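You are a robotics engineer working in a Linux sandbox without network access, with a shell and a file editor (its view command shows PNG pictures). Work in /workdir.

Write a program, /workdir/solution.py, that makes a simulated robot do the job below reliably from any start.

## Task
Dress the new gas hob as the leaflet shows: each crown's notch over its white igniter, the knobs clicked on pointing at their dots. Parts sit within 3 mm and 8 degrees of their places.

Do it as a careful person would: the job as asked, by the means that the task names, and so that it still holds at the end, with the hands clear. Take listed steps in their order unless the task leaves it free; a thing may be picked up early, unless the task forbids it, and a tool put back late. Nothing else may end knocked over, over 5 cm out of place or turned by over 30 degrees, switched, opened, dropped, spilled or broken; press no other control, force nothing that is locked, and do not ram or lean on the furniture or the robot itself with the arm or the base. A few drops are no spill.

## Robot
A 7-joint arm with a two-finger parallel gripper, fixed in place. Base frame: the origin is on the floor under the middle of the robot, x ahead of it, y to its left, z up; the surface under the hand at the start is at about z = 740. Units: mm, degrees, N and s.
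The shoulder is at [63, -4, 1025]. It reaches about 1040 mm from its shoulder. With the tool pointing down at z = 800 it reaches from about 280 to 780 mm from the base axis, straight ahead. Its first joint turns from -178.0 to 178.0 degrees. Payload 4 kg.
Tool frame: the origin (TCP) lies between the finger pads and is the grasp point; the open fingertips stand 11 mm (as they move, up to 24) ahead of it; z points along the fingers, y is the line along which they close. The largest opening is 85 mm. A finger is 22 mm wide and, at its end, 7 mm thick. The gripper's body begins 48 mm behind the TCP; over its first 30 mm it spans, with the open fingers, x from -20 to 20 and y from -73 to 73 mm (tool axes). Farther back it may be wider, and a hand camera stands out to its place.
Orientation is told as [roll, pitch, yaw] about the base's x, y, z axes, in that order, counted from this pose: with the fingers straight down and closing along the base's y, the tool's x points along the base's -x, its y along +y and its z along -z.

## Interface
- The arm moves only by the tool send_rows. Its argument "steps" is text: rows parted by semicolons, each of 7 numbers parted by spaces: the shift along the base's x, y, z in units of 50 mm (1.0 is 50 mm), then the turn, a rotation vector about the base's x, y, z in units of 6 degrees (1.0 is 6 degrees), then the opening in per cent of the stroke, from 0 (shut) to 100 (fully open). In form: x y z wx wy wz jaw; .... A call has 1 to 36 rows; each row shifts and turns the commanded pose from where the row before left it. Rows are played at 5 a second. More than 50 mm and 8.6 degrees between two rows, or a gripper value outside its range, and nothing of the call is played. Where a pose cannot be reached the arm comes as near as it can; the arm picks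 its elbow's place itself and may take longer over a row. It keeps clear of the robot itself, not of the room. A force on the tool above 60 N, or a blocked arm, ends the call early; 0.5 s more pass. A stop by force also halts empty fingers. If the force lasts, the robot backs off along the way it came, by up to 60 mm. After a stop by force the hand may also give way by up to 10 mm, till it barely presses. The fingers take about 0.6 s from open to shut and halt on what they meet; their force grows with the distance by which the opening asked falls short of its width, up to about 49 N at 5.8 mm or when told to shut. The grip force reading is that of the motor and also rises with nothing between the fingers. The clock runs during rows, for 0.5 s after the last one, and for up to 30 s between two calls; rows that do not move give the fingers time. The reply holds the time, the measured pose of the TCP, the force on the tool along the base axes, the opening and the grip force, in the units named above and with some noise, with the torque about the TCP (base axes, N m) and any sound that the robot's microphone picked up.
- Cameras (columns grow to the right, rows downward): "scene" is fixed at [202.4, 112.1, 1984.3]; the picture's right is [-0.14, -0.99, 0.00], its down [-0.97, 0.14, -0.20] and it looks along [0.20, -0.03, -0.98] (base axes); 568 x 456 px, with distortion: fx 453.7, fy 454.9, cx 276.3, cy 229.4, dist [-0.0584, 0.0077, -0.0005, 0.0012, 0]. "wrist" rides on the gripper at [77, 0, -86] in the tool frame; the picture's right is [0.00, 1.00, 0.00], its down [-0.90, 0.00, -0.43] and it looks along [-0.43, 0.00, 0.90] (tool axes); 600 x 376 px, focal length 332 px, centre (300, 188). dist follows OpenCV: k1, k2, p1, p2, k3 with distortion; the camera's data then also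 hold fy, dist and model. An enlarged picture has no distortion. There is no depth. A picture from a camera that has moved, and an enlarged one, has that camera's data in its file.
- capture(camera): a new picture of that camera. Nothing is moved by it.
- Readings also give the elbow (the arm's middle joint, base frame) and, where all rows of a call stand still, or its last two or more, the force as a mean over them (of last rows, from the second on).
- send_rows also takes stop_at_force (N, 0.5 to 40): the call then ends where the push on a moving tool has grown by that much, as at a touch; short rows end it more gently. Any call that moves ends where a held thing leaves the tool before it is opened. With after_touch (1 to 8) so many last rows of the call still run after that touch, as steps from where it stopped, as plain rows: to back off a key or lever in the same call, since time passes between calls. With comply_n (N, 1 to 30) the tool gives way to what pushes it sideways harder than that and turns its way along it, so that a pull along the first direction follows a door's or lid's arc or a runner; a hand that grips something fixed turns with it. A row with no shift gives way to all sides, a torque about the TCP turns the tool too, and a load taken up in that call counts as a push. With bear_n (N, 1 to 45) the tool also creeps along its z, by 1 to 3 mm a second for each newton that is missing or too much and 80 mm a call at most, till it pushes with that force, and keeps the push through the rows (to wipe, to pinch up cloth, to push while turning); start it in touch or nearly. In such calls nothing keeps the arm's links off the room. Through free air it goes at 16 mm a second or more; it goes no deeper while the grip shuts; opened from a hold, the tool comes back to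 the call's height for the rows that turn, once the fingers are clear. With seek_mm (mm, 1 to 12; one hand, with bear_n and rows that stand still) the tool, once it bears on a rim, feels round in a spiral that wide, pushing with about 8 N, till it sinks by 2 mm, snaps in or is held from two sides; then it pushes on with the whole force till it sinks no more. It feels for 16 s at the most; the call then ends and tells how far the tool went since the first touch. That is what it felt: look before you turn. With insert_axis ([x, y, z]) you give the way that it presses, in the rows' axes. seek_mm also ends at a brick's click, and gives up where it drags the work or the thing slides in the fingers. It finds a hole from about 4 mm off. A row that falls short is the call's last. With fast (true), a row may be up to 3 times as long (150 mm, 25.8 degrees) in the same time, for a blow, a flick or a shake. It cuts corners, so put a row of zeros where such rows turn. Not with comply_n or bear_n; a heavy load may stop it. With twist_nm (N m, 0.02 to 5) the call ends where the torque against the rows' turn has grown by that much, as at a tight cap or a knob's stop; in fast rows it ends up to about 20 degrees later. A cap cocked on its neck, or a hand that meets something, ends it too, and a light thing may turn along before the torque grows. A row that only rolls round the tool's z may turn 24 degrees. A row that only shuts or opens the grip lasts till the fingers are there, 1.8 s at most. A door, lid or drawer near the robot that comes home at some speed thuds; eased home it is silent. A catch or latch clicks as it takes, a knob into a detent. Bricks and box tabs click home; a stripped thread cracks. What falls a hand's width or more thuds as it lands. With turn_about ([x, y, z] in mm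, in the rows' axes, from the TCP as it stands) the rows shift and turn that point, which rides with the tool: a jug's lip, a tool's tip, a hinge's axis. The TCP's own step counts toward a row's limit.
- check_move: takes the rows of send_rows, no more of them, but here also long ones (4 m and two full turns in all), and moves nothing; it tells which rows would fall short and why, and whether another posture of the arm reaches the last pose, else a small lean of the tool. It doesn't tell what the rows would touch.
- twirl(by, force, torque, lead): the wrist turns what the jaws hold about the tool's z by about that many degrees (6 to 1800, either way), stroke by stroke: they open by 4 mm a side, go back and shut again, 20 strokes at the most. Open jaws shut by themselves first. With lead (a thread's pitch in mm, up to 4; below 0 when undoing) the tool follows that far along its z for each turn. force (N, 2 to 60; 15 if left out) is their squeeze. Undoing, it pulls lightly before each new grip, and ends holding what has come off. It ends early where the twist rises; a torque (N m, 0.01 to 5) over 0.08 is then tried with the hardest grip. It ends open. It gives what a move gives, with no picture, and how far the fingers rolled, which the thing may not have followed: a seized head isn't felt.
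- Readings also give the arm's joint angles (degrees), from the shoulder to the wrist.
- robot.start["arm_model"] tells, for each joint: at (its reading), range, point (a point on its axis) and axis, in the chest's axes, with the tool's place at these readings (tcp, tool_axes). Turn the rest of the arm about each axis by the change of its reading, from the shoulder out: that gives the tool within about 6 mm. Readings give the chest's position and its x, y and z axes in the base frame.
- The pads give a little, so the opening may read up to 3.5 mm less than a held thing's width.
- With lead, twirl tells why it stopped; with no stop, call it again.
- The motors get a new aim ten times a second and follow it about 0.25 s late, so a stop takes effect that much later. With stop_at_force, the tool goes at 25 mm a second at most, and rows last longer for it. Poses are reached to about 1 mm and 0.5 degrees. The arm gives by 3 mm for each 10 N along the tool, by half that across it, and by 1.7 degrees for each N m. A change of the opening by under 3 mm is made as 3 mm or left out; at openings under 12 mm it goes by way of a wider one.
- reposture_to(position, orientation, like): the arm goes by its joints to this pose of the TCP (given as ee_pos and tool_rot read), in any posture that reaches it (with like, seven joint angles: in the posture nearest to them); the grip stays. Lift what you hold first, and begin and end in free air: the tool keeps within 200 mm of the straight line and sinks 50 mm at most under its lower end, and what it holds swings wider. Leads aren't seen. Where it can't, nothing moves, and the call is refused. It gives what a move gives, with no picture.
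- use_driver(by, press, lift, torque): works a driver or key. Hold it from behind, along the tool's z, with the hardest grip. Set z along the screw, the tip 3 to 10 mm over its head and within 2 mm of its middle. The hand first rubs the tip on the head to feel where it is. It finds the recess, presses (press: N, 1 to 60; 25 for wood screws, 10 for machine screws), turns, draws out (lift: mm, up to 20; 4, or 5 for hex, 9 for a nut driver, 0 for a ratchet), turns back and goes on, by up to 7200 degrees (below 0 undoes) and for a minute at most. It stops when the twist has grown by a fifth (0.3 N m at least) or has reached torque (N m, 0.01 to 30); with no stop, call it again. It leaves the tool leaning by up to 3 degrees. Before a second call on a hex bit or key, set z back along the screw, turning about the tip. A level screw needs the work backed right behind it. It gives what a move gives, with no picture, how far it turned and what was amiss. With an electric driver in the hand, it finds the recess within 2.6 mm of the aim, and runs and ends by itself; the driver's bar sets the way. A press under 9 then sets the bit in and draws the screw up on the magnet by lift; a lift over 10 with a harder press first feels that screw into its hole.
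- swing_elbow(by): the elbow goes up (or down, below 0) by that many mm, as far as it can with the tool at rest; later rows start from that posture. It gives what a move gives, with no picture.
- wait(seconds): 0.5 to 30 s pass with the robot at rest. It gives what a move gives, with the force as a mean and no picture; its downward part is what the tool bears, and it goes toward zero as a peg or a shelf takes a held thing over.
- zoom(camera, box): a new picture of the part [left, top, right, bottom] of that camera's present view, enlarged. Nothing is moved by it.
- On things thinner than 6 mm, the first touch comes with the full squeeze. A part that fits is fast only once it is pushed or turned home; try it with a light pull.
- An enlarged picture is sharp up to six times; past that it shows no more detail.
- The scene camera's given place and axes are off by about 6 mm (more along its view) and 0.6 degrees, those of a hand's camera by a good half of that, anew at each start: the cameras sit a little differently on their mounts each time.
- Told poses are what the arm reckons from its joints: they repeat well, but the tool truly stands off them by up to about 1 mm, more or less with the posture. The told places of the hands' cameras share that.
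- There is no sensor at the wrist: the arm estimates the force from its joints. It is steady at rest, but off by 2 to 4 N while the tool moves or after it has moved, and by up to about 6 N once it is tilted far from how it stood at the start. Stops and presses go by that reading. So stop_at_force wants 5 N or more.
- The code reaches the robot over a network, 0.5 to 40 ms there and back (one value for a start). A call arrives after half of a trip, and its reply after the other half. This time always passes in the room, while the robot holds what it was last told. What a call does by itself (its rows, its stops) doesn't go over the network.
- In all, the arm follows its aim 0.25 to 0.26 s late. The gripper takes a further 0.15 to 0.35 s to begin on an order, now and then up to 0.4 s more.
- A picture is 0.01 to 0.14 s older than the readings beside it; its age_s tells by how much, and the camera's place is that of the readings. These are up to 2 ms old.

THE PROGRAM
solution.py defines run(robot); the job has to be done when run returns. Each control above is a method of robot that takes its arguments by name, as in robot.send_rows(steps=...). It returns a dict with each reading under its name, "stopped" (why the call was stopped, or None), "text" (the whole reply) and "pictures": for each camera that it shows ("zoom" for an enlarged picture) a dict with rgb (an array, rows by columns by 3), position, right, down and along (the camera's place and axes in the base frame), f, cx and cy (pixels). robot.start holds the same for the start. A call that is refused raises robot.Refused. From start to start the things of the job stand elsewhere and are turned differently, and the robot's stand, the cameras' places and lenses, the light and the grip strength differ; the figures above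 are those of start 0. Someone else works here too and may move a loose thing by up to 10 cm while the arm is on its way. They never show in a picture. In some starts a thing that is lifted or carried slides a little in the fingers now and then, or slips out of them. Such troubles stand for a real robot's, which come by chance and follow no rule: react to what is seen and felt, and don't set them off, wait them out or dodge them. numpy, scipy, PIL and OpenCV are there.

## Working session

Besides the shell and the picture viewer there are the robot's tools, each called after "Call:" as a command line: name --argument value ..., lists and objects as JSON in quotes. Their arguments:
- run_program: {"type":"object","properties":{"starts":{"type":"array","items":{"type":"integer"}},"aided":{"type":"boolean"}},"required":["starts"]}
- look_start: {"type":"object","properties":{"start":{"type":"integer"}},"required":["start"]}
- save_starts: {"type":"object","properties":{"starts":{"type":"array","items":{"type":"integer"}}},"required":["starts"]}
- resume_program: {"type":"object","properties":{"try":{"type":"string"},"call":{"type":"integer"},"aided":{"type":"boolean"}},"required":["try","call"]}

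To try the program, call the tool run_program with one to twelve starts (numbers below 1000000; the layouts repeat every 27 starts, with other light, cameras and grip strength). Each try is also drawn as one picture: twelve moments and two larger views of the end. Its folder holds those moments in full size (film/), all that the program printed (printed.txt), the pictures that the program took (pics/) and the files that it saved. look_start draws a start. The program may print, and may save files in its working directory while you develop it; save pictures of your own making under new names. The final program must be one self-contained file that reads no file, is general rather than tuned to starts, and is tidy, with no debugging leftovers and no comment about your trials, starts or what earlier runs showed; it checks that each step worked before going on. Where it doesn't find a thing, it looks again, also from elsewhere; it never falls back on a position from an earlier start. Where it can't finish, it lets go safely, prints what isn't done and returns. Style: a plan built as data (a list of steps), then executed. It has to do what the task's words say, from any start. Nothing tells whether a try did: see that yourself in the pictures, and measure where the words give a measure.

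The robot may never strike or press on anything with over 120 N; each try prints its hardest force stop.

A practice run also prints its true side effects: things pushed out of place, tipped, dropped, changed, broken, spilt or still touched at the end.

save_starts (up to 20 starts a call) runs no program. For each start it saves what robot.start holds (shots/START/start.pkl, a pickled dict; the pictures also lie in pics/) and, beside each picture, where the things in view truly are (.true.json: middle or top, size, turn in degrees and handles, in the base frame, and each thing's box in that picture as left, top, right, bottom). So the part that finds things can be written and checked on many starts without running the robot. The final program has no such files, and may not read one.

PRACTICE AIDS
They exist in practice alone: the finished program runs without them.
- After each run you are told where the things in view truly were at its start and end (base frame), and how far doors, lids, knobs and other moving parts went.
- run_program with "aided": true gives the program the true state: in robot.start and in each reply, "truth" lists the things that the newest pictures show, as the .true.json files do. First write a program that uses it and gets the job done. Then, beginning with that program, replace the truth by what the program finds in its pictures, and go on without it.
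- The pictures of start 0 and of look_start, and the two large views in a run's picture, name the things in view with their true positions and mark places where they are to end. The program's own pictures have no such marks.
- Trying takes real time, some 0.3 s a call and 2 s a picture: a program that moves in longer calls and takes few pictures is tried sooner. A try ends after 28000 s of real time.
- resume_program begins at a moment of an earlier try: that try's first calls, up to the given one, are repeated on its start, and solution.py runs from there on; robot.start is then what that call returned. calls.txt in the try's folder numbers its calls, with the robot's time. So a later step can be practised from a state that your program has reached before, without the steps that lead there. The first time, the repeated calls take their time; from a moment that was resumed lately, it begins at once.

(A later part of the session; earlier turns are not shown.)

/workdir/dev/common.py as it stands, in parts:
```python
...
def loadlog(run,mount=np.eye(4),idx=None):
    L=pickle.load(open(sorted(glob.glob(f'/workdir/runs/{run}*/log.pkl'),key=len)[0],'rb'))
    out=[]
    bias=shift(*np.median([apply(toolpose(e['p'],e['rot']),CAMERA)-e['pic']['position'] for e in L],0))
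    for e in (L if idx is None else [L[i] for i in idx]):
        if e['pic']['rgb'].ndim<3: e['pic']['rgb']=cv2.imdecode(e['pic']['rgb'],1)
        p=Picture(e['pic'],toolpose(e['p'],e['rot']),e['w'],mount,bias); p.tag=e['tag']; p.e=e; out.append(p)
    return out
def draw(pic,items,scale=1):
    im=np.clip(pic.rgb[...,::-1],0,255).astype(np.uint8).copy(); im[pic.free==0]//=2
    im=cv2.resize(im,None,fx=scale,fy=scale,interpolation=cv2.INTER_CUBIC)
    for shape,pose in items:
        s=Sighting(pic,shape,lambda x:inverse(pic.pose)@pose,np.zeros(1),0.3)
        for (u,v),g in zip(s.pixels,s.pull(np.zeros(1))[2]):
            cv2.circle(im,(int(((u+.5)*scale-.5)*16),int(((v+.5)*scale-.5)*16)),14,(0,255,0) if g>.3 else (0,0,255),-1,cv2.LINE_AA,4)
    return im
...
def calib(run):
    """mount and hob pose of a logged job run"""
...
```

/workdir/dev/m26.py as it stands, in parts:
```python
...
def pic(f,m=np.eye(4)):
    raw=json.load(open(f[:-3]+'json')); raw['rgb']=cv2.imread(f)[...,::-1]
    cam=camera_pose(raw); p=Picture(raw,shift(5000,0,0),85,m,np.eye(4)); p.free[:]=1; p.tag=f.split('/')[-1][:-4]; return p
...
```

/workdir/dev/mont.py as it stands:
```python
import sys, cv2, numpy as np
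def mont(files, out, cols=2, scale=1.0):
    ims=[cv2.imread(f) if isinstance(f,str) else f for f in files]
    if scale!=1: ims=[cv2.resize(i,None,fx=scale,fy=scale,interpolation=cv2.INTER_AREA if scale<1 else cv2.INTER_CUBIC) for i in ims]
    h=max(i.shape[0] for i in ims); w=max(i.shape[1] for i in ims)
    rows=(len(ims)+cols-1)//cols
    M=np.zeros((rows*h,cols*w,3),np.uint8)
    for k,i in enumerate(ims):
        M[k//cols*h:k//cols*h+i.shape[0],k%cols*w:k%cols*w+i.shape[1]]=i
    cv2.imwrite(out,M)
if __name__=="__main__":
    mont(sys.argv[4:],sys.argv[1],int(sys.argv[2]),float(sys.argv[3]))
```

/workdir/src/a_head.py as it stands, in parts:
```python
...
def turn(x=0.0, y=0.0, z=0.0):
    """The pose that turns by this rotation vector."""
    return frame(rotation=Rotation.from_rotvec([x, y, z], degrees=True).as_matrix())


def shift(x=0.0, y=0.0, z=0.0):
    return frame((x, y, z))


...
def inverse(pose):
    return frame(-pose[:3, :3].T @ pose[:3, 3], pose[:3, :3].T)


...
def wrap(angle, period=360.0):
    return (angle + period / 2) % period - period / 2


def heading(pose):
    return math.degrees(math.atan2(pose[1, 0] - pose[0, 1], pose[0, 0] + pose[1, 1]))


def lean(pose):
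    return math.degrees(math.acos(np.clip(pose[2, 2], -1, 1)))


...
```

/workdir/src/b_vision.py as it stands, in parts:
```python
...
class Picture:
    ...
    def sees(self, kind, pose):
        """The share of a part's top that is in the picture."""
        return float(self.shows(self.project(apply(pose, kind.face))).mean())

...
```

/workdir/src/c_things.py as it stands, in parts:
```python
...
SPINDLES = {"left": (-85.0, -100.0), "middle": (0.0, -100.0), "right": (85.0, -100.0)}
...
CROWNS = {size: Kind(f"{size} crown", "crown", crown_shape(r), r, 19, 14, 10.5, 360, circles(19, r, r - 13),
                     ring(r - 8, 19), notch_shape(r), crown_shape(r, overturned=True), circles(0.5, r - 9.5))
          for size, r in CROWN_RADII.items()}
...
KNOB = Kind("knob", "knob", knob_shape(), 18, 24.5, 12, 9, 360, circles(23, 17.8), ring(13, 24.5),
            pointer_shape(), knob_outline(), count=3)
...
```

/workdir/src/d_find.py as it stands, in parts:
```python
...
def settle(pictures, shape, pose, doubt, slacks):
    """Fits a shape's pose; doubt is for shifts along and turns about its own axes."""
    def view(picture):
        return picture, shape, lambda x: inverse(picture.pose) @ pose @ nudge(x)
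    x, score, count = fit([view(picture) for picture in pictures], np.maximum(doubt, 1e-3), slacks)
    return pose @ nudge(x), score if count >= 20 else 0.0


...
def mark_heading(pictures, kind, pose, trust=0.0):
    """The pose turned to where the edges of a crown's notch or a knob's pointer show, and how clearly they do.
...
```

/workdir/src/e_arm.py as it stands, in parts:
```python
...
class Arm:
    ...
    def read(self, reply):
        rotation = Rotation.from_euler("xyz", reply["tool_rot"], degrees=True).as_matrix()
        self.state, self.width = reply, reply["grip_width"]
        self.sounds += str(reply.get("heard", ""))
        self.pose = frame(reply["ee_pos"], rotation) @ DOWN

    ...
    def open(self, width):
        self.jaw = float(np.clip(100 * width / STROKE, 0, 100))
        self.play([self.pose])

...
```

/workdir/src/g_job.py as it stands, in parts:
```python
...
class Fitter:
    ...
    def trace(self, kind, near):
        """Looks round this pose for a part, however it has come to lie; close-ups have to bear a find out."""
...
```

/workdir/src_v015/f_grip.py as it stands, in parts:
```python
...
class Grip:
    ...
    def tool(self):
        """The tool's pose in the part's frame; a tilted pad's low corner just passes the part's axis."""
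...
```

View /workdir/dev/a.png

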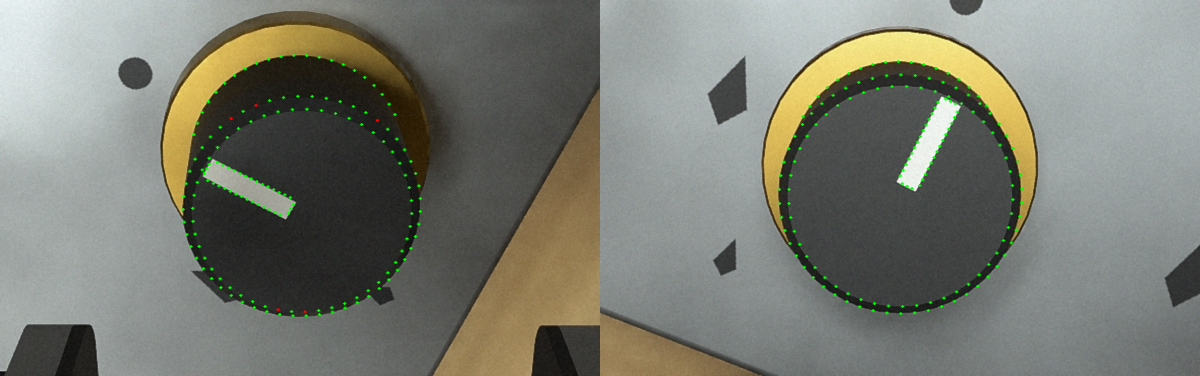

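```bash
cd /workdir/dev; cat > m27.py <<'E'
from common import *
from multiprocessing import Pool
import os
NAMES={'hob knob':KNOB,**{f'{s} burner crown':CROWNS[s] for s in CROWNS}}
def one(run):
    hob,m=calib(run); tr=open(f'../runs/{run}/trace.txt').read().split('\n'); out=[]
    idx=[int(l.split()[-1]) for k,l in enumerate(tr) if ' zoom ' in l and '# ' in tr[k+1] and 'mark' in tr[k+1] and 'hold' in tr[k+2]]
    for p in loadlog(run,m,idx=idx):
        for t in p.e['truth'] or []:
            k=NAMES.get(t['name'])
            if k is None: continue
            c=np.array(t['middle'],float)
            if np.linalg.norm(c-p.tool[:3,3])>35: continue
            yaw=t['turn'] if 'turn' in t else t['turned']
            pose=shift(*c)@turn(z=yaw)@shift(z=-k.height/2)
            q,s=settle([p],k.shape,pose,(2,2,2,2,2,0),(3,1.5,.8,.4,.25))
            if s<.5: continue
            q,e=mark_heading([p],k,q,0.3)
            r=[settle([p],k.mark,q,d,sl)[0] for d,sl in V]
            out.append((k is KNOB,*[wrap(heading(x)-yaw) for x in r]))
    return out
V=[((0,0,0,0,0,2),(.5,.25)),((.5,.5,0,0,0,4),(.5,.25,.15)),((1,1,0,0,0,4),(.5,.25,.15)),((1,1,0,0,0,4),(.8,.5,.25,.15)),((2,2,0,0,0,6),(.8,.5,.25,.15))]
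if __name__=='__main__':
    runs=[r.split('/')[-1] for r in sorted(glob.glob('../runs/02[05679]_*'))]
    L=pickle.load(open(f'../runs/{runs[0]}/log.pkl','rb')); print([e['truth'] for e in L if e['truth']][5][0])
    with Pool(min(6,os.cpu_count())) as P: R=np.array(sum(P.map(one,runs),[]))
    for knob in (1,0):
        A=R[R[:,0]==knob][:,1:]; print('knob' if knob else 'crown',len(A),'mean',A.mean(0),'sd',A.std(0),'p99',np.percentile(abs(A),99,axis=0),'max',abs(A).max(0))
E
OMP_NUM_THREADS=1 timeout 560 python m27.py 2>&1 | tail -8 | cut -c1-400
```

```text
    with Pool(min(6,os.cpu_count())) as P: R=np.array(sum(P.map(one,runs),[]))
                                                          ~~~~~^^^^^^^^^^
    return self._map_async(func, iterable, mapstar, chunksize).get()
           ~~~~~~~~~~~~~~~~~~~~~~~~~~~~~~~~~~~~~~~~~~~~~~~~~~~~~~~^^
    raise self._value
KeyError: 'middle'
```

```bash
cd /workdir/dev; python - <<'E'
import pickle
L=pickle.load(open('../runs/029_start40/log.pkl','rb'))
for e in L[380:384]:
    print(e['tag'],[t for t in e['truth'] or [] if 'knob' in str(t) and 'bezel' not in str(t)][:1])
E
```

```text
881 [{'name': 'hob knob', 'centre': [340.0, 65.0, 805.0], 'size': [36.0, 36.0, 25.0], 'yaw': -88.0, 'tilt': 0, 'foot_top_z': [793.0, 818.0]}]
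883 [{'name': 'hob knob', 'centre': [340.0, 65.0, 805.0], 'size': [36.0, 36.0, 25.0], 'yaw': -88.0, 'tilt': 0, 'foot_top_z': [793.0, 818.0]}]
884 [{'name': 'hob knob', 'centre': [340.0, 65.0, 805.0], 'size': [36.0, 36.0, 25.0], 'yaw': -88.0, 'tilt': 0, 'foot_top_z': [793.0, 818.0]}]
905 [{'name': 'hob knob', 'centre': [340.0, 65.0, 805.0], 'size': [36.0, 36.0, 25.0], 'yaw': -88.0, 'tilt': 0, 'foot_top_z': [793.0, 818.0]}]
```

```bash
cd /workdir; md5sum solution.py; ls; ls src dev; cat dev/m27.py; cat dev/m26.py; grep -n "def sight" -A60 src/g_job.py
```

```text
dae4fca9450fd777796d69df9f6ab9be  solution.py
dev
final.sh
mk.sh
pics
runs
shots
solution.py
src
src_before_tidy
src_v015
start0
dev:
R.pkl
a.png
b.png
c.png
cal.pkl
cal0.pkl
calc.pkl
common.py
d0.txt
d1.txt
dry.py
exp_flip.py
exp_inject.py
exp_resume.py
exp_seatdrop.py
flip.pkl
hook.py
lib0.py
m1.py
m10.py
m11.py
m12.py
m13.py
m14.py
m15.py
m16.py
m17.py
m18.py
m19.py
m2.py
m20.py
m21.py
m22.py
m23.py
m24.py
m25.py
m26.py
m27.py
m3.py
m4.py
m5.py
m6.py
m7.py
m8.py
m9.py
mont.py
reach.py
rep.py
rim.pkl
scenes.pkl
scenes.py
seq.py
shots.py
show.py
stats.py
t1.py
t2.py

src:
a_head.py
b_vision.py
c_things.py
d_find.py
e_arm.py
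f_grip.py
g_job.py
from common import *
from multiprocessing import Pool
import os
NAMES={'hob knob':KNOB,**{f'{s} burner crown':CROWNS[s] for s in CROWNS}}
def one(run):
    hob,m=calib(run); tr=open(f'../runs/{run}/trace.txt').read().split('\n'); out=[]
    idx=[int(l.split()[-1]) for k,l in enumerate(tr) if ' zoom ' in l and '# ' in tr[k+1] and 'mark' in tr[k+1] and 'hold' in tr[k+2]]
    for p in loadlog(run,m,idx=idx):
        for t in p.e['truth'] or []:
            k=NAMES.get(t['name'])
            if k is None: continue
            c=np.array(t['middle'],float)
            if np.linalg.norm(c-p.tool[:3,3])>35: continue
            yaw=t['turn'] if 'turn' in t else t['turned']
            pose=shift(*c)@turn(z=yaw)@shift(z=-k.height/2)
            q,s=settle([p],k.shape,pose,(2,2,2,2,2,0),(3,1.5,.8,.4,.25))
            if s<.5: continue
            q,e=mark_heading([p],k,q,0.3)
            r=[settle([p],k.mark,q,d,sl)[0] for d,sl in V]
            out.append((k is KNOB,*[wrap(heading(x)-yaw) for x in r]))
    return out
V=[((0,0,0,0,0,2),(.5,.25)),((.5,.5,0,0,0,4),(.5,.25,.15)),((1,1,0,0,0,4),(.5,.25,.15)),((1,1,0,0,0,4),(.8,.5,.25,.15)),((2,2,0,0,0,6),(.8,.5,.25,.15))]
if __name__=='__main__':
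    runs=[r.split('/')[-1] for r in sorted(glob.glob('../runs/02[05679]_*'))]
    L=pickle.load(open(f'../runs/{runs[0]}/log.pkl','rb')); print([e['truth'] for e in L if e['truth']][5][0])
    with Pool(min(6,os.cpu_count())) as P: R=np.array(sum(P.map(one,runs),[]))
    for knob in (1,0):
        A=R[R[:,0]==knob][:,1:]; print('knob' if knob else 'crown',len(A),'mean',A.mean(0),'sd',A.std(0),'p99',np.percentile(abs(A),99,axis=0),'max',abs(A).max(0))
from common import *
d='../runs/031_start18/pics/'
def pic(f,m=np.eye(4)):
    raw=json.load(open(f[:-3]+'json')); raw['rgb']=cv2.imread(f)[...,::-1]
    cam=camera_pose(raw); p=Picture(raw,shift(5000,0,0),85,m,np.eye(4)); p.free[:]=1; p.tag=f.split('/')[-1][:-4]; return p
W=[pic(f) for f in sorted(glob.glob(d+'*wrist.png'))[1:8]]
for p in W: p.free[230:]=0
hob,m,s=calibrate(W,shift(440.5,30,784)@turn(z=-90),0.3); print(hob[:3,3],heading(hob),m[:3,3],s)
ims=[]
for f in sorted(glob.glob(d+'*zoom.png')):
    n=int(f.split('/')[-1][:3])
    if n<375: continue
    p=pic(f,m)
    for name,at in SPINDLES.items():
        pose=hob@shift(*at,9)
        if p.sees(KNOB,pose)>0.95:
            q,s=settle([p],KNOB.shape,pose,(2,2,2,2,2,0),(3,1.5,.8,.4))
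            if s<.6: continue
            q,e=mark_heading([p],KNOB,q,0.1); q,s2=settle([p],KNOB.mark,q,(0,0,0,0,0,2),(.5,.25))
            r,s3=settle([p],KNOB.mark,q,(1,1,0,0,0,4),(.5,.25,.15))
            print(p.tag,name,'heading',round(heading(q),1),'free',round(heading(r),1),'lean',round(lean(q),1),round(s,2),round(s2,2),round(s3,2))
            if name=='left': ims.append(draw(p,[(KNOB.shape,q)]))
mont(ims,'a.png',2,1.0)
167:    def sight(self, kind, pose, doubt, slacks, marked=True):
168-        """Measures a part that is near this pose; returns its pose, the fit's score and the whole picture."""
169-        whole = self.arm.picture()
170-        close = self.arm.close_up(whole, apply(pose, kind.outline() * [1.25, 1.25, 1]))
171-        pose, score = settle([close], kind.shape, pose, (*doubt, 3 * (kind is SUPPORT)), slacks)
172-        if kind.mark and marked:
173-            pose, evidence = mark_heading([close], kind, pose, 0.3 if self.held else 0.1)
174-            note('   mark', evidence)
175-            pose, _ = settle([close], kind.mark, pose, (0, 0, 0, 0, 0, 2), (0.5, 0.25))
176-            score *= evidence > 0.3
177-        if not self.held and shows_belly([close], kind, pose @ kind.tipped(180)):
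178-            score = 0.0
179-        return pose, score, whole
180-
181-    def hob_in(self, picture, *others):
182-        """The hob's pose as this picture shows it, which takes out the arm's own small errors."""
183-        for kind, pose in [(part.kind, part.pose) for part in self.scene.parts if part.fitted] + list(others):
184-            for lump in kind.lumps():
185-                picture.hide(apply(pose, lump))
186-        below = frame(picture.tool[:3, 3] * [1, 1, 0] + [0, 0, self.scene.hob[2, 3]])
187-
188-        def place(x):
189-            return inverse(picture.pose) @ below @ nudge([*x[:3], 0, 0, x[3]]) @ inverse(below) @ self.scene.hob
190-        x, score, count = fit([(picture, HOB, place)], (0.8, 0.8, 0.3, 0.15), (1.2, 0.7, 0.4))
191-        note('   hob_in', x, score, count)
192-        if score < 0.2 and count > 100:
193-            self.hob_moved = True
194-            raise Trouble("the hob isn't where it was")
195-        return picture.pose @ place(x) if score > 0.4 and count > 40 else self.scene.hob
196-
197-    # ---- taking a part
198-
199-    def mislay(self, part, how="has to be found again"):
200-        """Notes that a part has to be found again; returns that as a trouble."""
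201-        self.scene.forget(part)
202-        self.mislaid.append(part)
203-        self.last_seen[part.kind] = part.pose
204-        self.given_up.discard(part.kind)
205-        return Trouble(f"the {part.kind.name} {how}")
206-
207-    def check_hold(self):
208-        if self.held and self.arm.width < self.held.kind.width - 4.5:
209-            part, self.held = self.held, None
210-            part.pose = self.arm.pose @ self.hold
211-            note('slip', part.pose[:3, 3])
212-            raise self.mislay(part, "slipped out of the fingers")
213-
214-    def spare_places(self, part, handy=False):
215-        """Free places for a part: on the hob's bare plate, or where a part of its size has lain.
216-
217-        Handy ones are elsewhere than it lies now, and within easy reach.
218-        """
219-        scene, kind = self.scene, part.kind
220-        places = [pose for radius, pose in self.vacated if radius > kind.radius - 15]
221-        places += [] if kind is SUPPORT or self.hob_moved else [scene.hob @ place for place in PARKING]
222-        if handy:
223-            places = [place for place in places
224-                      if 300 < distance_out(place[:3, 3]) < 640 and apart(place, part.pose) > 40]
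225-        return [turned for place in places for turned in turned_copies(place, 90 if kind is SUPPORT else 0)
226-                if clearance(apply(place, kind.outline()), scene.solids(part, scene.over_hob(place))) > 5]
227-
```

```bash
cd /workdir/dev; sed -i "s/t\['middle'\]/t['centre']/; s/yaw=t\['turn'\] if 'turn' in t else t\['turned'\]/yaw=t['yaw']/" m27.py; time python3 m27.py 2>&1 | tail -20
```

```text
{'name': 'large burner crown', 'centre': [429.0, -174.0, 749.0], 'size': [64.0, 64.0, 19.0], 'yaw': -27.0, 'tilt': 0, 'foot_top_z': [740.0, 759.0]}
knob 188 mean [-0.07  0.02  0.03  0.03  0.03] sd [0.2  0.31 0.34 0.34 0.36] p99 [0.55 0.82 0.97 0.96 0.98] max [0.87 1.14 1.25 1.25 1.35]
crown 216 mean [ 0.02  0.05  0.02  0.02 -0.03] sd [0.2  0.25 0.33 0.33 0.53] p99 [0.49 0.73 0.88 0.9  1.42] max [0.56 0.75 1.   1.   1.55]
real	0m15.901s
user	0m26.841s
sys	0m2.137s
```

```bash
cd /workdir/dev; python3 m26.py 2>&1 | tail -20; ls ../runs | tail -20; sed -n 1,166p ../src/g_job.py
```

```text
[440.22  30.61 783.87] -89.89391473889356 [-2.38  3.86 -3.06] 0.6388266239920989
385_zoom left heading -93.1 free -94.8 lean 0.7 0.75 0.86 0.89
413_zoom middle heading -89.7 free -90.2 lean 0.2 0.92 0.94 0.9
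454_zoom right heading -89.7 free -89.5 lean 0.2 0.83 0.95 0.9
476_zoom middle heading -91.4 free -90.9 lean 0.3 0.67 0.43 0.45
538_zoom right heading -89.6 free -89.5 lean 0.3 0.96 0.96 0.93
541_zoom middle heading -90.2 free -90.3 lean 0.2 0.95 0.96 0.92
544_zoom left heading -94.3 free -95.1 lean 0.4 0.81 0.94 0.91
026_start32
026_start35
027_start33
027_start35
027_start36
028_start33
029_start28
029_start34
029_start37
029_start38
029_start39
029_start40
030_start56
030_start58
031_start14
031_start15
031_start16
031_start17
031_start18
031_start19


# ---------------------------------------------------------------- the job

ATTEMPTS = 8        # for each step of the plan


@dataclass(eq=False)
class Seat:
    """A part's place in the hob's frame, and the height above it at which the part first meets the hob."""
    kind: Kind
    pose: np.ndarray
    mouth: float
    part: Part = None

    def places(self, hob):
        return turned_copies(hob @ self.pose, self.kind.period)


def misfit(kind, place, pose):
    """How far a part is beside and above a place, and by how much it is tipped and turned."""
    miss = inverse(place) @ pose
    return np.hypot(*miss[:2, 3]), miss[2, 3], lean(miss), abs(heading(miss)) if kind.period else 0.0


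class Fitter:
    def __init__(self, robot):
        self.arm, self.scene = Arm(robot), None
        self.held, self.grip = None, None
        self.hold = None        # the held part's pose in the tool frame
        self.seats = []         # those that should be filled by now
        self.vacated = []       # radius and pose of the parts that have been taken off the table
        self.mislaid = []       # parts that are no longer at their last known pose
        self.last_seen = {}     # for each kind, the last such pose
        self.given_up = set()   # kinds for which the whole worktop has been combed in vain since then
        self.hob_moved = False

    # ---- moving and looking

    def travel(self, goal):
        arm = self.arm
        body = hand_points(max(arm.width, arm.jaw * STROKE / 100))
        if self.held:
            body = np.vstack([body, apply(self.hold, self.held.kind.outline())])
        solids = self.scene.solids(self.held) + self.scene.ground if self.scene else []
        for _ in range(2):
            stopped = arm.play(route(arm.pose, goal, body, solids, 30 if self.held else 46))
            self.check_hold()
            if stopped != FELL_SHORT:
                break
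        if stopped:
            raise Trouble(f"the arm was stopped on its way ({stopped})")

    def rise(self, height=RISE):
        self.arm.line(raised(self.arm.pose, self.arm.pose[2, 3] + height), 20)

    def face(self, point, distance, **choices):
        """Brings the camera over the point; tells whether there is a way to."""
        tool = viewpoint(point, distance, self.scene.solids() if self.scene else [], **choices)
        if tool is not None:
            self.arm.jaw = 100.0
            self.travel(tool)
            self.arm.square_up()
        return tool is not None

    def look_at(self, point, distance, **choices):
        """A picture of the point from above, in a list that is empty if there is no way to take it."""
        return [self.arm.picture()] if self.face(point, distance, **choices) else []

    def look_round(self, point, distance, detail=None):
        """Pictures of the point from three sides; close-ups of the points in detail, if any are given."""
        return [picture if detail is None else self.arm.close_up(picture, detail)
                for twists in ((-85, -55, -30), (0,), (85, 55, 30))
                for picture in self.look_at(point, distance, twists=twists, tilts=(10, 0, 25, 33, 41, 49, 57))]

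    def overview(self, hob, turned=0):
        """Pictures of the table left of, behind and right of the hob."""
        return [picture for x, y, tilt in ((-380, 130, 28), (0, 300, 38), (430, 70, 25))
                for picture in self.look_at(apply(hob, (x, y, -PLATE_HEIGHT)), 600, twists=(turned, 0),
                                            tilts=(tilt, 36, 44, 52))]

    def touch(self, point):
        """The height at which the shut fingertips meet the surface near this point."""
        arm, tool = self.arm, shift(*point) @ shift(z=tip_reach(0)) @ attitude(azimuth(point) + 180)
        arm.jaw = 0.0
        self.travel(shift(z=RISE) @ tool)
        arm.line(shift(z=18) @ tool)
        touched = arm.feel(shift(z=-12) @ tool, 7, 2.0)
        height = arm.pose[2, 3] - tip_reach(0) - 0.3
        self.rise(120)
        return height if touched else None

    def locate_hob(self):
        for out, swing in itertools.product((480, 600), (0, 35, -35, 70, -70, 105, -105)):
            for picture in self.look_at(apply(shift(*SHOULDER[:2]) @ turn(z=swing), (out, 0, TABLE)), 600):
                hob = find_hob(picture, TABLE + PLATE_HEIGHT)
                if hob is not None:
                    yield hob

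    def survey(self):
        """Finds the hob, the camera's true seat, the leaflet and the loose parts."""
        arm = self.arm
        self.rise(max(0.0, 1120 - arm.pose[2, 3]))
        arm.square_up()
        for hob in self.locate_hob():
            wide = self.overview(hob)
            near = self.look_round(apply(hob, (0, 20, 0)), 350)
            hob, mount, score = calibrate(wide + near, hob, 10)
            if score > 0.4:
                break
        else:
            raise Trouble("the hob is nowhere to be seen")
        height = self.touch(apply(hob, (89, 46, 0)))
        if height is not None and abs(height - hob[2, 3]) < 4:
            hob, mount, _ = calibrate(wide + near, shift(z=height - hob[2, 3]) @ hob, 0.05)
        note('hob', hob[:3, 3], heading(hob), 'touch', height, 'mount', mount[:3, 3], score)
        arm.mount = mount
        for picture in wide:
            picture.pose = picture.told @ mount
        self.scene = Scene(hob, wide)
        self.scene.scan(wide)
        note('parts', len(self.scene.parts), 'leaflet', self.scene.leaflet is not None)

    def follow_hob(self):
        """Finds the hob anew after it has been moved."""
        scene = self.scene
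        for hob in itertools.chain([scene.hob], self.locate_hob()):
            hob = shift(z=scene.hob[2, 3] - hob[2, 3]) @ hob
            pictures = self.look_round(apply(hob, (0, 20, 0)), 420)
            hob, score = settle(pictures, HOB, hob, (6, 6, 0, 0, 0, 1.5), (8, 5, 3, 2, 1, 0.6, 0.4))
            note('follow hob', hob[:3, 3], heading(hob), score)
            if score > 0.35:
                scene.move_hob(hob)
                self.hob_moved = False
                return
        raise Trouble("the hob is nowhere to be seen")

    def search(self, kind):
        """Looks over the table and the hob, from other sides too, until no part of this kind is missing."""
        scene = self.scene
        for turned in (0, 50, -50):
            if scene.lacks(kind):
                note('search', kind.name)
                scene.scan(self.overview(scene.hob, turned) + self.look_at(scene.hob[:3, 3], 480), [kind])
        spots = [scene.hob @ shift(2 * TRACE * x, 2 * TRACE * y) for x in np.arange(-2.5, 3) for y in (-1, 0, 1, 2)]
        for spot in sorted(spots, key=lambda spot: apart(spot, self.last_seen.get(kind, scene.hob))):
            if scene.lacks(kind) and kind not in self.given_up and distance_out(spot[:3, 3]) > 200:
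                self.trace(kind, spot)
        if scene.lacks(kind):
            self.given_up.add(kind)

    def trace(self, kind, near):
        """Looks round this pose for a part, however it has come to lie; close-ups have to bear a find out."""
        scene, farther = self.scene, 100 * (kind is SUPPORT)
        pictures = self.look_round((*near[:2, 3], scene.level_under(near)), 320 + farther)
        for suspect in scene.suspects(pictures, kind, near) if pictures else []:
            note('suspect', kind.name, suspect.centre[:3, 3], lean(suspect.pose), suspect.belief)
            middle = suspect.centre[:3, 3]
            close_ups = self.look_round(middle, 240 + farther, middle + ring(kind.radius + 16, 0))
            part = scene.either_way_up(close_ups, kind, suspect.pose)
            if part and part.belief > 0.4:
                note('traced', kind.name, part.centre[:3, 3], heading(part.pose), lean(part.pose), part.belief)
                scene.add(part)
                break
        scene.scan(pictures)
```

```bash
cd /workdir; sed -n 227,700p src/g_job.py
```

```text
    def choose(self, seat, parts):
        """The part to take and its grip, and whether it can go straight to its seat in that grip."""
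        scene, options = self.scene, []
        for part in itertools.filterfalse(scene.tucked_under, parts):
            if lean(part.pose) > OVERTURNED:
                ways = [(righting_grips(part, scene.level_under(part.pose)), None, False)]
            else:
                ways = [(top_grips(part, to_fit=True), seat.places(scene.hob), True),
                        (top_grips(part, to_fit=False), self.spare_places(part, handy=True), False)]
            untidy = scene.over_hob(part.pose) or not scene.lies_flat(part.pose)
            for grips, places, direct in ways:
                grip, cost = best_grip(scene, part, grips, places)
                if grip:
                    options.append(((not untidy, not direct, cost), part, grip, direct))
                    break
        if not options:
            raise self.drag_clear(parts[0]) if parts else Trouble(f"no {seat.kind.name} is to be seen")
        _, *choice = min(options, key=lambda option: option[0])
        note('choose', seat.kind.name, choice[0].pose[:3, 3], heading(choice[0].pose), round(heading(choice[1].tool @ DOWN)), round(lean(choice[0].pose @ choice[1].tool @ DOWN)), choice[2], _[2])
        return choice

    def drag_clear(self, part):
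        """Draws a part that can't be lifted toward open ground; returns that as a trouble."""
        arm, (hold, way) = self.arm, dragging(self.scene, part)
        note('drag', way, hold and (hold[0], hold[2]))
        if hold and part.kind is not SUPPORT:
            _, tool, opening = hold
            arm.jaw = 100 * opening / STROKE
            self.travel(shift(z=RISE) @ tool)
            if opening:
                arm.feel(tool, 7)
                arm.open(0)
                arm.feel(shift(*way[:2], 1) @ arm.pose, 12)
                arm.open(opening)
            else:
                arm.feel(shift(z=-25) @ tool, 7, 3)
                arm.wipe(way)
            part.pose = shift(*way) @ part.pose
        return self.mislay(part, "lies where it can't be lifted")

    def confirm(self, part):
        """Looks at a loose part and its neighbours; returns those of its kind that are there."""
        scene = self.scene
        found = [other for picture in self.look_at(part.pose[:3, 3], 300)
                 for other in scene.scan([picture], [part.kind] * scene.over_hob(part.pose))]
        if not scene.lies_flat(part.pose):
            return [part]
        found = [other for other in found if other.kind is part.kind and other.overlaps(part)]
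        if not found:
            raise self.mislay(part, "is no longer where it was")
        return found

    def aim(self, part):
        """Measures the part that the open hand is over; on a burner, the igniter may mask a notch."""
        doubt = (3, 3, 0.5, 0, 0) if self.scene.lies_flat(part.pose) else (3, 3, 1, 1, 1)
        marked = not self.scene.on_burner(part.pose)
        pose, score, _ = self.sight(part.kind, part.pose, doubt, (3, 1.5, 0.8, 0.4), marked)
        note('pick sight', pose[:3, 3], heading(pose), score)
        if score < 0.45 or apart(pose, part.pose) > 8:
            raise self.mislay(part, "is no longer where it was")
        turned, part.pose = abs(wrap(heading(pose) - heading(part.pose))), pose
        if turned > 20:
            raise Trouble(f"the {part.kind.name} lies turned otherwise")

    def pick(self, part, grip):
        arm, kind = self.arm, part.kind
        arm.jaw = 100 * grip.opening / STROKE
        self.travel(shift(z=RISE) @ part.pose @ grip.tool)
        if lean(part.pose) < OVERTURNED:
            self.aim(part)
        pose = part.pose
        tool = pose @ grip.tool
        arm.line(shift(z=kind.height - kind.hold_above + 16) @ tool)
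        if arm.feel(tool, 8):
            if arm.pose[2, 3] - tool[2, 3] > 3:
                raise self.mislay(part, "is in the way of the fingers, or something else is")
            arm.line(shift(z=0.7) @ arm.pose)
        arm.open(0)
        note('gripped', arm.width, gap(arm.pose, tool))
        if abs(arm.width + 1 - kind.width) > 3:
            arm.open(grip.opening)
            raise self.mislay(part, "wasn't between the fingers")
        self.held, self.grip, self.hold, arm.sounds = part, grip, inverse(arm.pose) @ pose, ""
        self.hold[1, 3] = 0.0
        if self.scene.lies_flat(pose) and not self.scene.over_hob(pose):
            self.vacated.append((kind.radius, pose))
        self.rise(50)
        self.check_hold()

    # ---- setting it down

    def measure_hold(self, landing):
        """Finds how the part sits in the fingers; returns the landing as the same view shows it."""
        kind = self.held.kind
        for doubt, slacks in ((2, (3, 1.5, 0.8, 0.4, 0.25)), (8, (8, 5, 3, 1.5, 0.8, 0.4))):
            pose, score, whole = self.sight(kind, self.arm.pose @ self.hold, [doubt] * 5, slacks)
            note('   hold', gap(self.arm.pose @ self.hold, pose), score)
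            if score > 0.5:
                break
        if score < 0.35:
            self.arm.play([self.arm.pose])
            self.check_hold()
            raise Trouble(f"the {kind.name} can't be made out in the fingers")
        self.hold = inverse(self.arm.pose) @ pose
        return self.hob_in(whole, (kind, pose)) @ inverse(self.scene.hob) @ landing

    def align(self, landing, mouth):
        """Brings the held part just over its landing; returns the tool's pose for setting it down."""
        arm, kind = self.arm, self.held.kind
        for _ in range(4):
            seen = self.measure_hold(landing)
            aside, above, tipped, turned = misfit(kind, seen, arm.pose @ self.hold)
            note('   miss', aside, above, tipped, turned)
            if aside > 25:
                raise Trouble(f"the {kind.name} has come far from its seat")
            if aside < 0.7 and above < mouth + 8 and tipped < 1.2 and turned < 0.6:
                break
            arm.line(shift(z=mouth + 5) @ seen @ inverse(self.hold), 10)
            self.check_hold()
        return seen @ inverse(self.hold)

    def insert(self, seat):
        """Lowers the held part into its seat; a part that stays on the rim is lifted and tried again."""
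        arm, scene, kind = self.arm, self.scene, seat.kind
        landing, _ = best_landing(self.grip, seat.places(scene.hob), scene.solids(self.held, on_hob=True))
        self.travel(shift(z=seat.mouth + 22) @ landing @ inverse(self.hold))
        for attempt in range(4):
            arm.feel(shift(z=-6) @ self.align(landing, seat.mouth), 12, 3)
            if attempt % 2:
                arm.seek()
            self.check_hold()
            aside, above, tipped, turned = misfit(kind, self.measure_hold(landing), arm.pose @ self.hold)
            note('lowered', aside, above, tipped, turned, arm.state['force'], arm.sounds)
            sunk = above + 0.8 * kind.radius * math.radians(tipped) < seat.mouth - 2
            tips_down = scene.body.clearance(apply(arm.pose, hand_points(arm.width))) < 1
            if turned < 3.5 and (sunk and aside < 2.2 or tips_down and aside < 1.2):
                self.held.pose = landing
                return
            self.rise(seat.mouth + 8)
            self.check_hold()
        raise Trouble(f"the {kind.name} doesn't go into its seat")

    def let_go(self):
        part, self.held = self.held, None
        self.arm.open(part.kind.width + 13)
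        self.rise()

    def put_aside(self, handy=False):
        """Puts the held part down on a spare place, or failing that right where it is.

        An overturned part is set down as nearly upright as the hand can, so that it topples the rest of the way.
        """
        arm, scene, part = self.arm, self.scene, self.held
        places, solids = self.spare_places(part, handy), scene.solids(part, on_hob=True)
        if lean(part.pose) > OVERTURNED:
            leans = (0, 15, 30, 90, 180) if part.kind is KNOB else (30, 40, 48, 54, 60, 66, 72, 180)
            places, solids = leaning_copies(self.grip, places, leans), solids + scene.ground
        landing, _ = best_landing(self.grip, places, solids)
        note('aside', landing is not None and (landing[:3, 3].round().tolist(), round(lean(landing)), round(lean(landing @ self.grip.tool @ DOWN))).__repr__())
        if landing is not None:
            self.travel(shift(z=22) @ landing @ inverse(self.hold))
        arm.feel(shift(z=-200 if landing is None else -37) @ arm.pose, 8)
        self.check_hold()
        part.pose = arm.pose @ self.hold if landing is None else landing
        self.let_go()
        if not scene.lies_flat(part.pose):
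            self.mislay(part)

    def click_on(self, knob):
        """Presses the held knob home; if it slides in the fingers instead, the shut fingertips finish the push."""
        arm = self.arm
        arm.press(3.5)
        self.let_go()
        if "snap" not in arm.sounds:
            top = shift(*knob.pose[:3, 3]) @ shift(z=KNOB.height + tip_reach(0)) @ attitude(heading(arm.pose @ DOWN))
            arm.open(0)
            arm.line(shift(z=12) @ top)
            arm.feel(shift(z=-5) @ top, 8, 2)
            arm.press(6)
            arm.jaw = 100.0
            self.rise()
        if "snap" not in arm.sounds:
            raise Trouble("the knob doesn't click on")

    def inspect(self, part):
        """Whether a part sits well in its seat, as seen from where the hand is."""
        pose, score, whole = self.sight(part.kind, part.pose, [2] * 5, (3, 1.5, 0.8, 0.4), marked=part.kind is KNOB)
        seen = self.hob_in(whole, (part.kind, pose)) @ inverse(self.scene.hob) @ part.pose
        aside, above, tipped, turned = misfit(part.kind, seen, pose)
        note('PLACED' if not part.fitted else 'REVIEWED', part.kind.name, aside, above, tipped, turned, score, self.arm.sounds)
        return score > 0.35 and aside < 2.8 and above < 3.5 and tipped < 3.5 and turned < 7

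    def sits_well(self, part):
        """Looks at a part in its seat; a doubt has to be borne out from another side."""
        return self.inspect(part) or any(self.face(part.pose[:3, 3], 220, twists=twists) and self.inspect(part)
                                         for twists in ((60, 30, 0), (-60, -30)))

    # ---- the steps

    def take(self, seat):
        """Picks up a part for the seat, by way of a spare place if it needs a new grip."""
        self.search(seat.kind)
        for _ in range(5):
            part, _, _ = self.choose(seat, self.scene.loose(seat.kind))
            part, grip, direct = self.choose(seat, self.confirm(part))
            self.pick(part, grip)
            if direct:
                return part
            self.put_aside(handy=True)
            self.recover()
        raise Trouble(f"no grip brings the {seat.kind.name} to its seat")

    def fill(self, seat):
        part = self.take(seat)
        self.insert(seat)
        if seat.kind is KNOB:
            self.click_on(part)
        else:
            self.let_go()
        if not self.sits_well(part):
            raise self.mislay(part, "doesn't sit well")
        part.fitted, seat.part = True, part

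    def review(self, near=None):
        """Checks the fitted parts that show, or those near a pose; a part that is out of its seat is due again."""
        for seat in reversed(self.seats):
            part = seat.part
            if part is None or near is not None and apart(part.pose, near) > 200:
                continue
            covered = any(other.overlaps(part) and other.pose[2, 3] > part.pose[2, 3] for other in self.scene.parts)
            if not covered and self.face(part.pose[:3, 3], 220) and not self.sits_well(part):
                part.fitted, seat.part = False, None
                print(self.mislay(part, "is out of its seat"))

    def recover(self):
        """Frees the hand, finds the mislaid parts, and checks what they may have fallen on."""
        if self.held:
            self.put_aside()
        if self.hob_moved:
            self.follow_hob()
        while self.mislaid:
            part = self.mislaid.pop()
            if self.scene.lacks(part.kind):
                self.trace(part.kind, part.pose)
            self.search(part.kind)
            self.review(part.pose)

    def fit(self, *seats):
        """Fills these seats, and before them any earlier one that has come empty."""
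        self.seats += [seat for seat in seats if seat not in self.seats]
        while empty := [seat for seat in self.seats if seat.part is None]:
            self.fill(empty[0])

    def check_all(self):
        self.review()
        self.recover()
        self.fit()

    def persist(self, action, arguments):
        """Does a step of the plan; after a trouble it sets things right and tries again."""
        for _ in range(ATTEMPTS):
            try:
                self.recover()
                return action(self, *arguments)
            except (Trouble, self.arm.robot.Refused) as trouble:
                print(f"{trouble}; trying again")
                note('TROUBLE', trouble)
                self.rise(40)
        raise Trouble(f"a step hasn't worked in {ATTEMPTS} attempts")

    def withdraw(self):
        """Sets down anything still held and lifts the hand clear."""
        try:
            if self.held:
                self.put_aside()
            if self.scene:
                self.face(self.scene.hob[:3, 3], 450)
        except (Trouble, self.arm.robot.Refused):
            if self.held:
                self.arm.feel(shift(z=-200) @ self.arm.pose, 8)
                self.let_go()
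            self.rise()


def make_plan():
    """The steps in the leaflet's order: what each is for, its action and the action's arguments."""
    burners, spindles = BURNERS.items(), SPINDLES.items()
    seats = [
        *[(f"set the {size} crown on its burner, notch over the igniter", Seat(CROWNS[size], shift(*at, 1), 9))
          for size, at in burners],
        *[(f"lay the {size} cap on its crown", Seat(CAPS[size], shift(*at, 13.7), 6)) for size, at in burners],
        *[(f"lay a bezel round the {side} spindle", Seat(BEZEL, shift(*at, 0), 7)) for side, at in spindles],
        *[(f"click a knob onto the {side} spindle, pointing at its dot", Seat(KNOB, shift(*at, 9), 12))
          for side, at in spindles],
        *[(f"stand a pan support over the {size} burner", Seat(SUPPORT, shift(*at, 0), 6)) for size, at in burners],
    ]
    return [("find the hob and its parts", Fitter.survey, ()),
            *[(text, Fitter.fit, (seat,)) for text, seat in seats],
            ("check the finished hob", Fitter.check_all, ())]


def run(robot):
    fitter, plan = Fitter(robot), make_plan()
    for number, (_, action, arguments) in enumerate(plan):
        try:
            fitter.persist(action, arguments)
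        except (Trouble, robot.Refused) as trouble:
            print(f"Stopped: {trouble}. Not done:")
            for later, (text, _, seats) in enumerate(plan):
                if later >= number or any(seat.part is None for seat in seats):
                    print(f"- {text}")
            break
    else:
        print("The hob is dressed.")
    fitter.withdraw()
```

```bash
cd /workdir/dev; ls ../runs/031_start18/pics | sed -n '1,2000p' | grep png | awk -F_ '$1>=355 && $1<=390' | tr '\n' ' '; cat > m28.py <<'E'
from common import *
import sys
exec(open('m26.py').read().split('ims=[]')[0])
ims=[]
for f in sorted(glob.glob(d+'*zoom.png')):
    n=int(f.split('/')[-1][:3])
    if not 365<n<386: continue
    p=pic(f,m); best=None
    for z in (9,16,26,43):
        pose=hob@shift(*SPINDLES['left'],z)
        if p.sees(KNOB,pose)>0.95:
            q,s=settle([p],KNOB.shape,pose,(3,3,3,2,2,0),(5,3,1.5,.8,.4,.25))
            if best is None or s>best[1]: best=(q,s)
    if not best: continue
    q,s=best
    q,e=mark_heading([p],KNOB,q,0.1); q,s2=settle([p],KNOB.mark,q,(0,0,0,0,0,2),(.5,.25))
    r,s3=settle([p],KNOB.mark,q,(1,1,0,0,0,4),(.5,.25,.15))
    print(p.tag,(inverse(hob)@q)[:3,3].round(1),'heading',round(heading(q),1),'free',round(heading(r),1),'lean',round(lean(q),1),round(s,2),round(s2,2),round(s3,2))
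    ims.append(draw(p,[(KNOB.shape,q),(KNOB.mark,q)]))
mont(ims,'a.png',2,1.0)
E
python3 m28.py; grep -n -E "^(36[0-9]|37[0-9]|38[0-9])" ../runs/031_start18/calls.txt | cut -c1-200 | head -40
```

```text
357_wrist.png 358_zoom.png 361_wrist.png 363_wrist.png 364_zoom.png 370_wrist.png 371_zoom.png 373_wrist.png 374_zoom.png 376_wrist.png 377_zoom.png 384_wrist.png 385_zoom.png 388_wrist.png 390_wrist.png [440.22  30.61 783.87] -89.89391473889356 [-2.38  3.86 -3.06] 0.6388266239920989
371_zoom [ -86.  -100.6   39.8] heading -91.4 free -89.6 lean 2.0 0.4 0.5 0.48
374_zoom [-83.8 -98.6  25.3] heading -85.2 free -84.7 lean 1.3 0.4 0.43 0.34
377_zoom [-85.4 -99.1  11.1] heading -90.6 free -94.5 lean 0.7 0.62 0.65 0.8
385_zoom [-85.5 -99.6   8.9] heading -94.0 free -94.9 lean 0.4 0.71 0.92 0.89
360:360 623.7 s capture
361:361 623.7 s zoom
362:362 626.0 s send_rows
363:363 626.0 s capture
364:364 626.1 s zoom
365:365 626.8 s send_rows
366:366 627.5 s send_rows
367:367 628.3 s send_rows
368:368 629.0 s send_rows
369:369 629.7 s send_rows
370:370 630.8 s send_rows
371:371 632.8 s send_rows
372:372 632.8 s capture
373:373 632.8 s zoom
374:374 637.8 s send_rows
375:375 637.8 s capture
376:376 640.1 s send_rows
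377:377 640.1 s capture
378:378 640.2 s zoom
379:379 641.7 s send_rows
380:380 643.8 s send_rows
381:381 645.5 s send_rows
382:382 647.2 s send_rows
383:383 650.3 s send_rows
384:384 652.6 s send_rows
385:385 653.7 s send_rows
386:386 655.6 s send_rows
387:387 657.9 s send_rows
388:388 658.0 s capture
389:389 662.2 s send_rows
```

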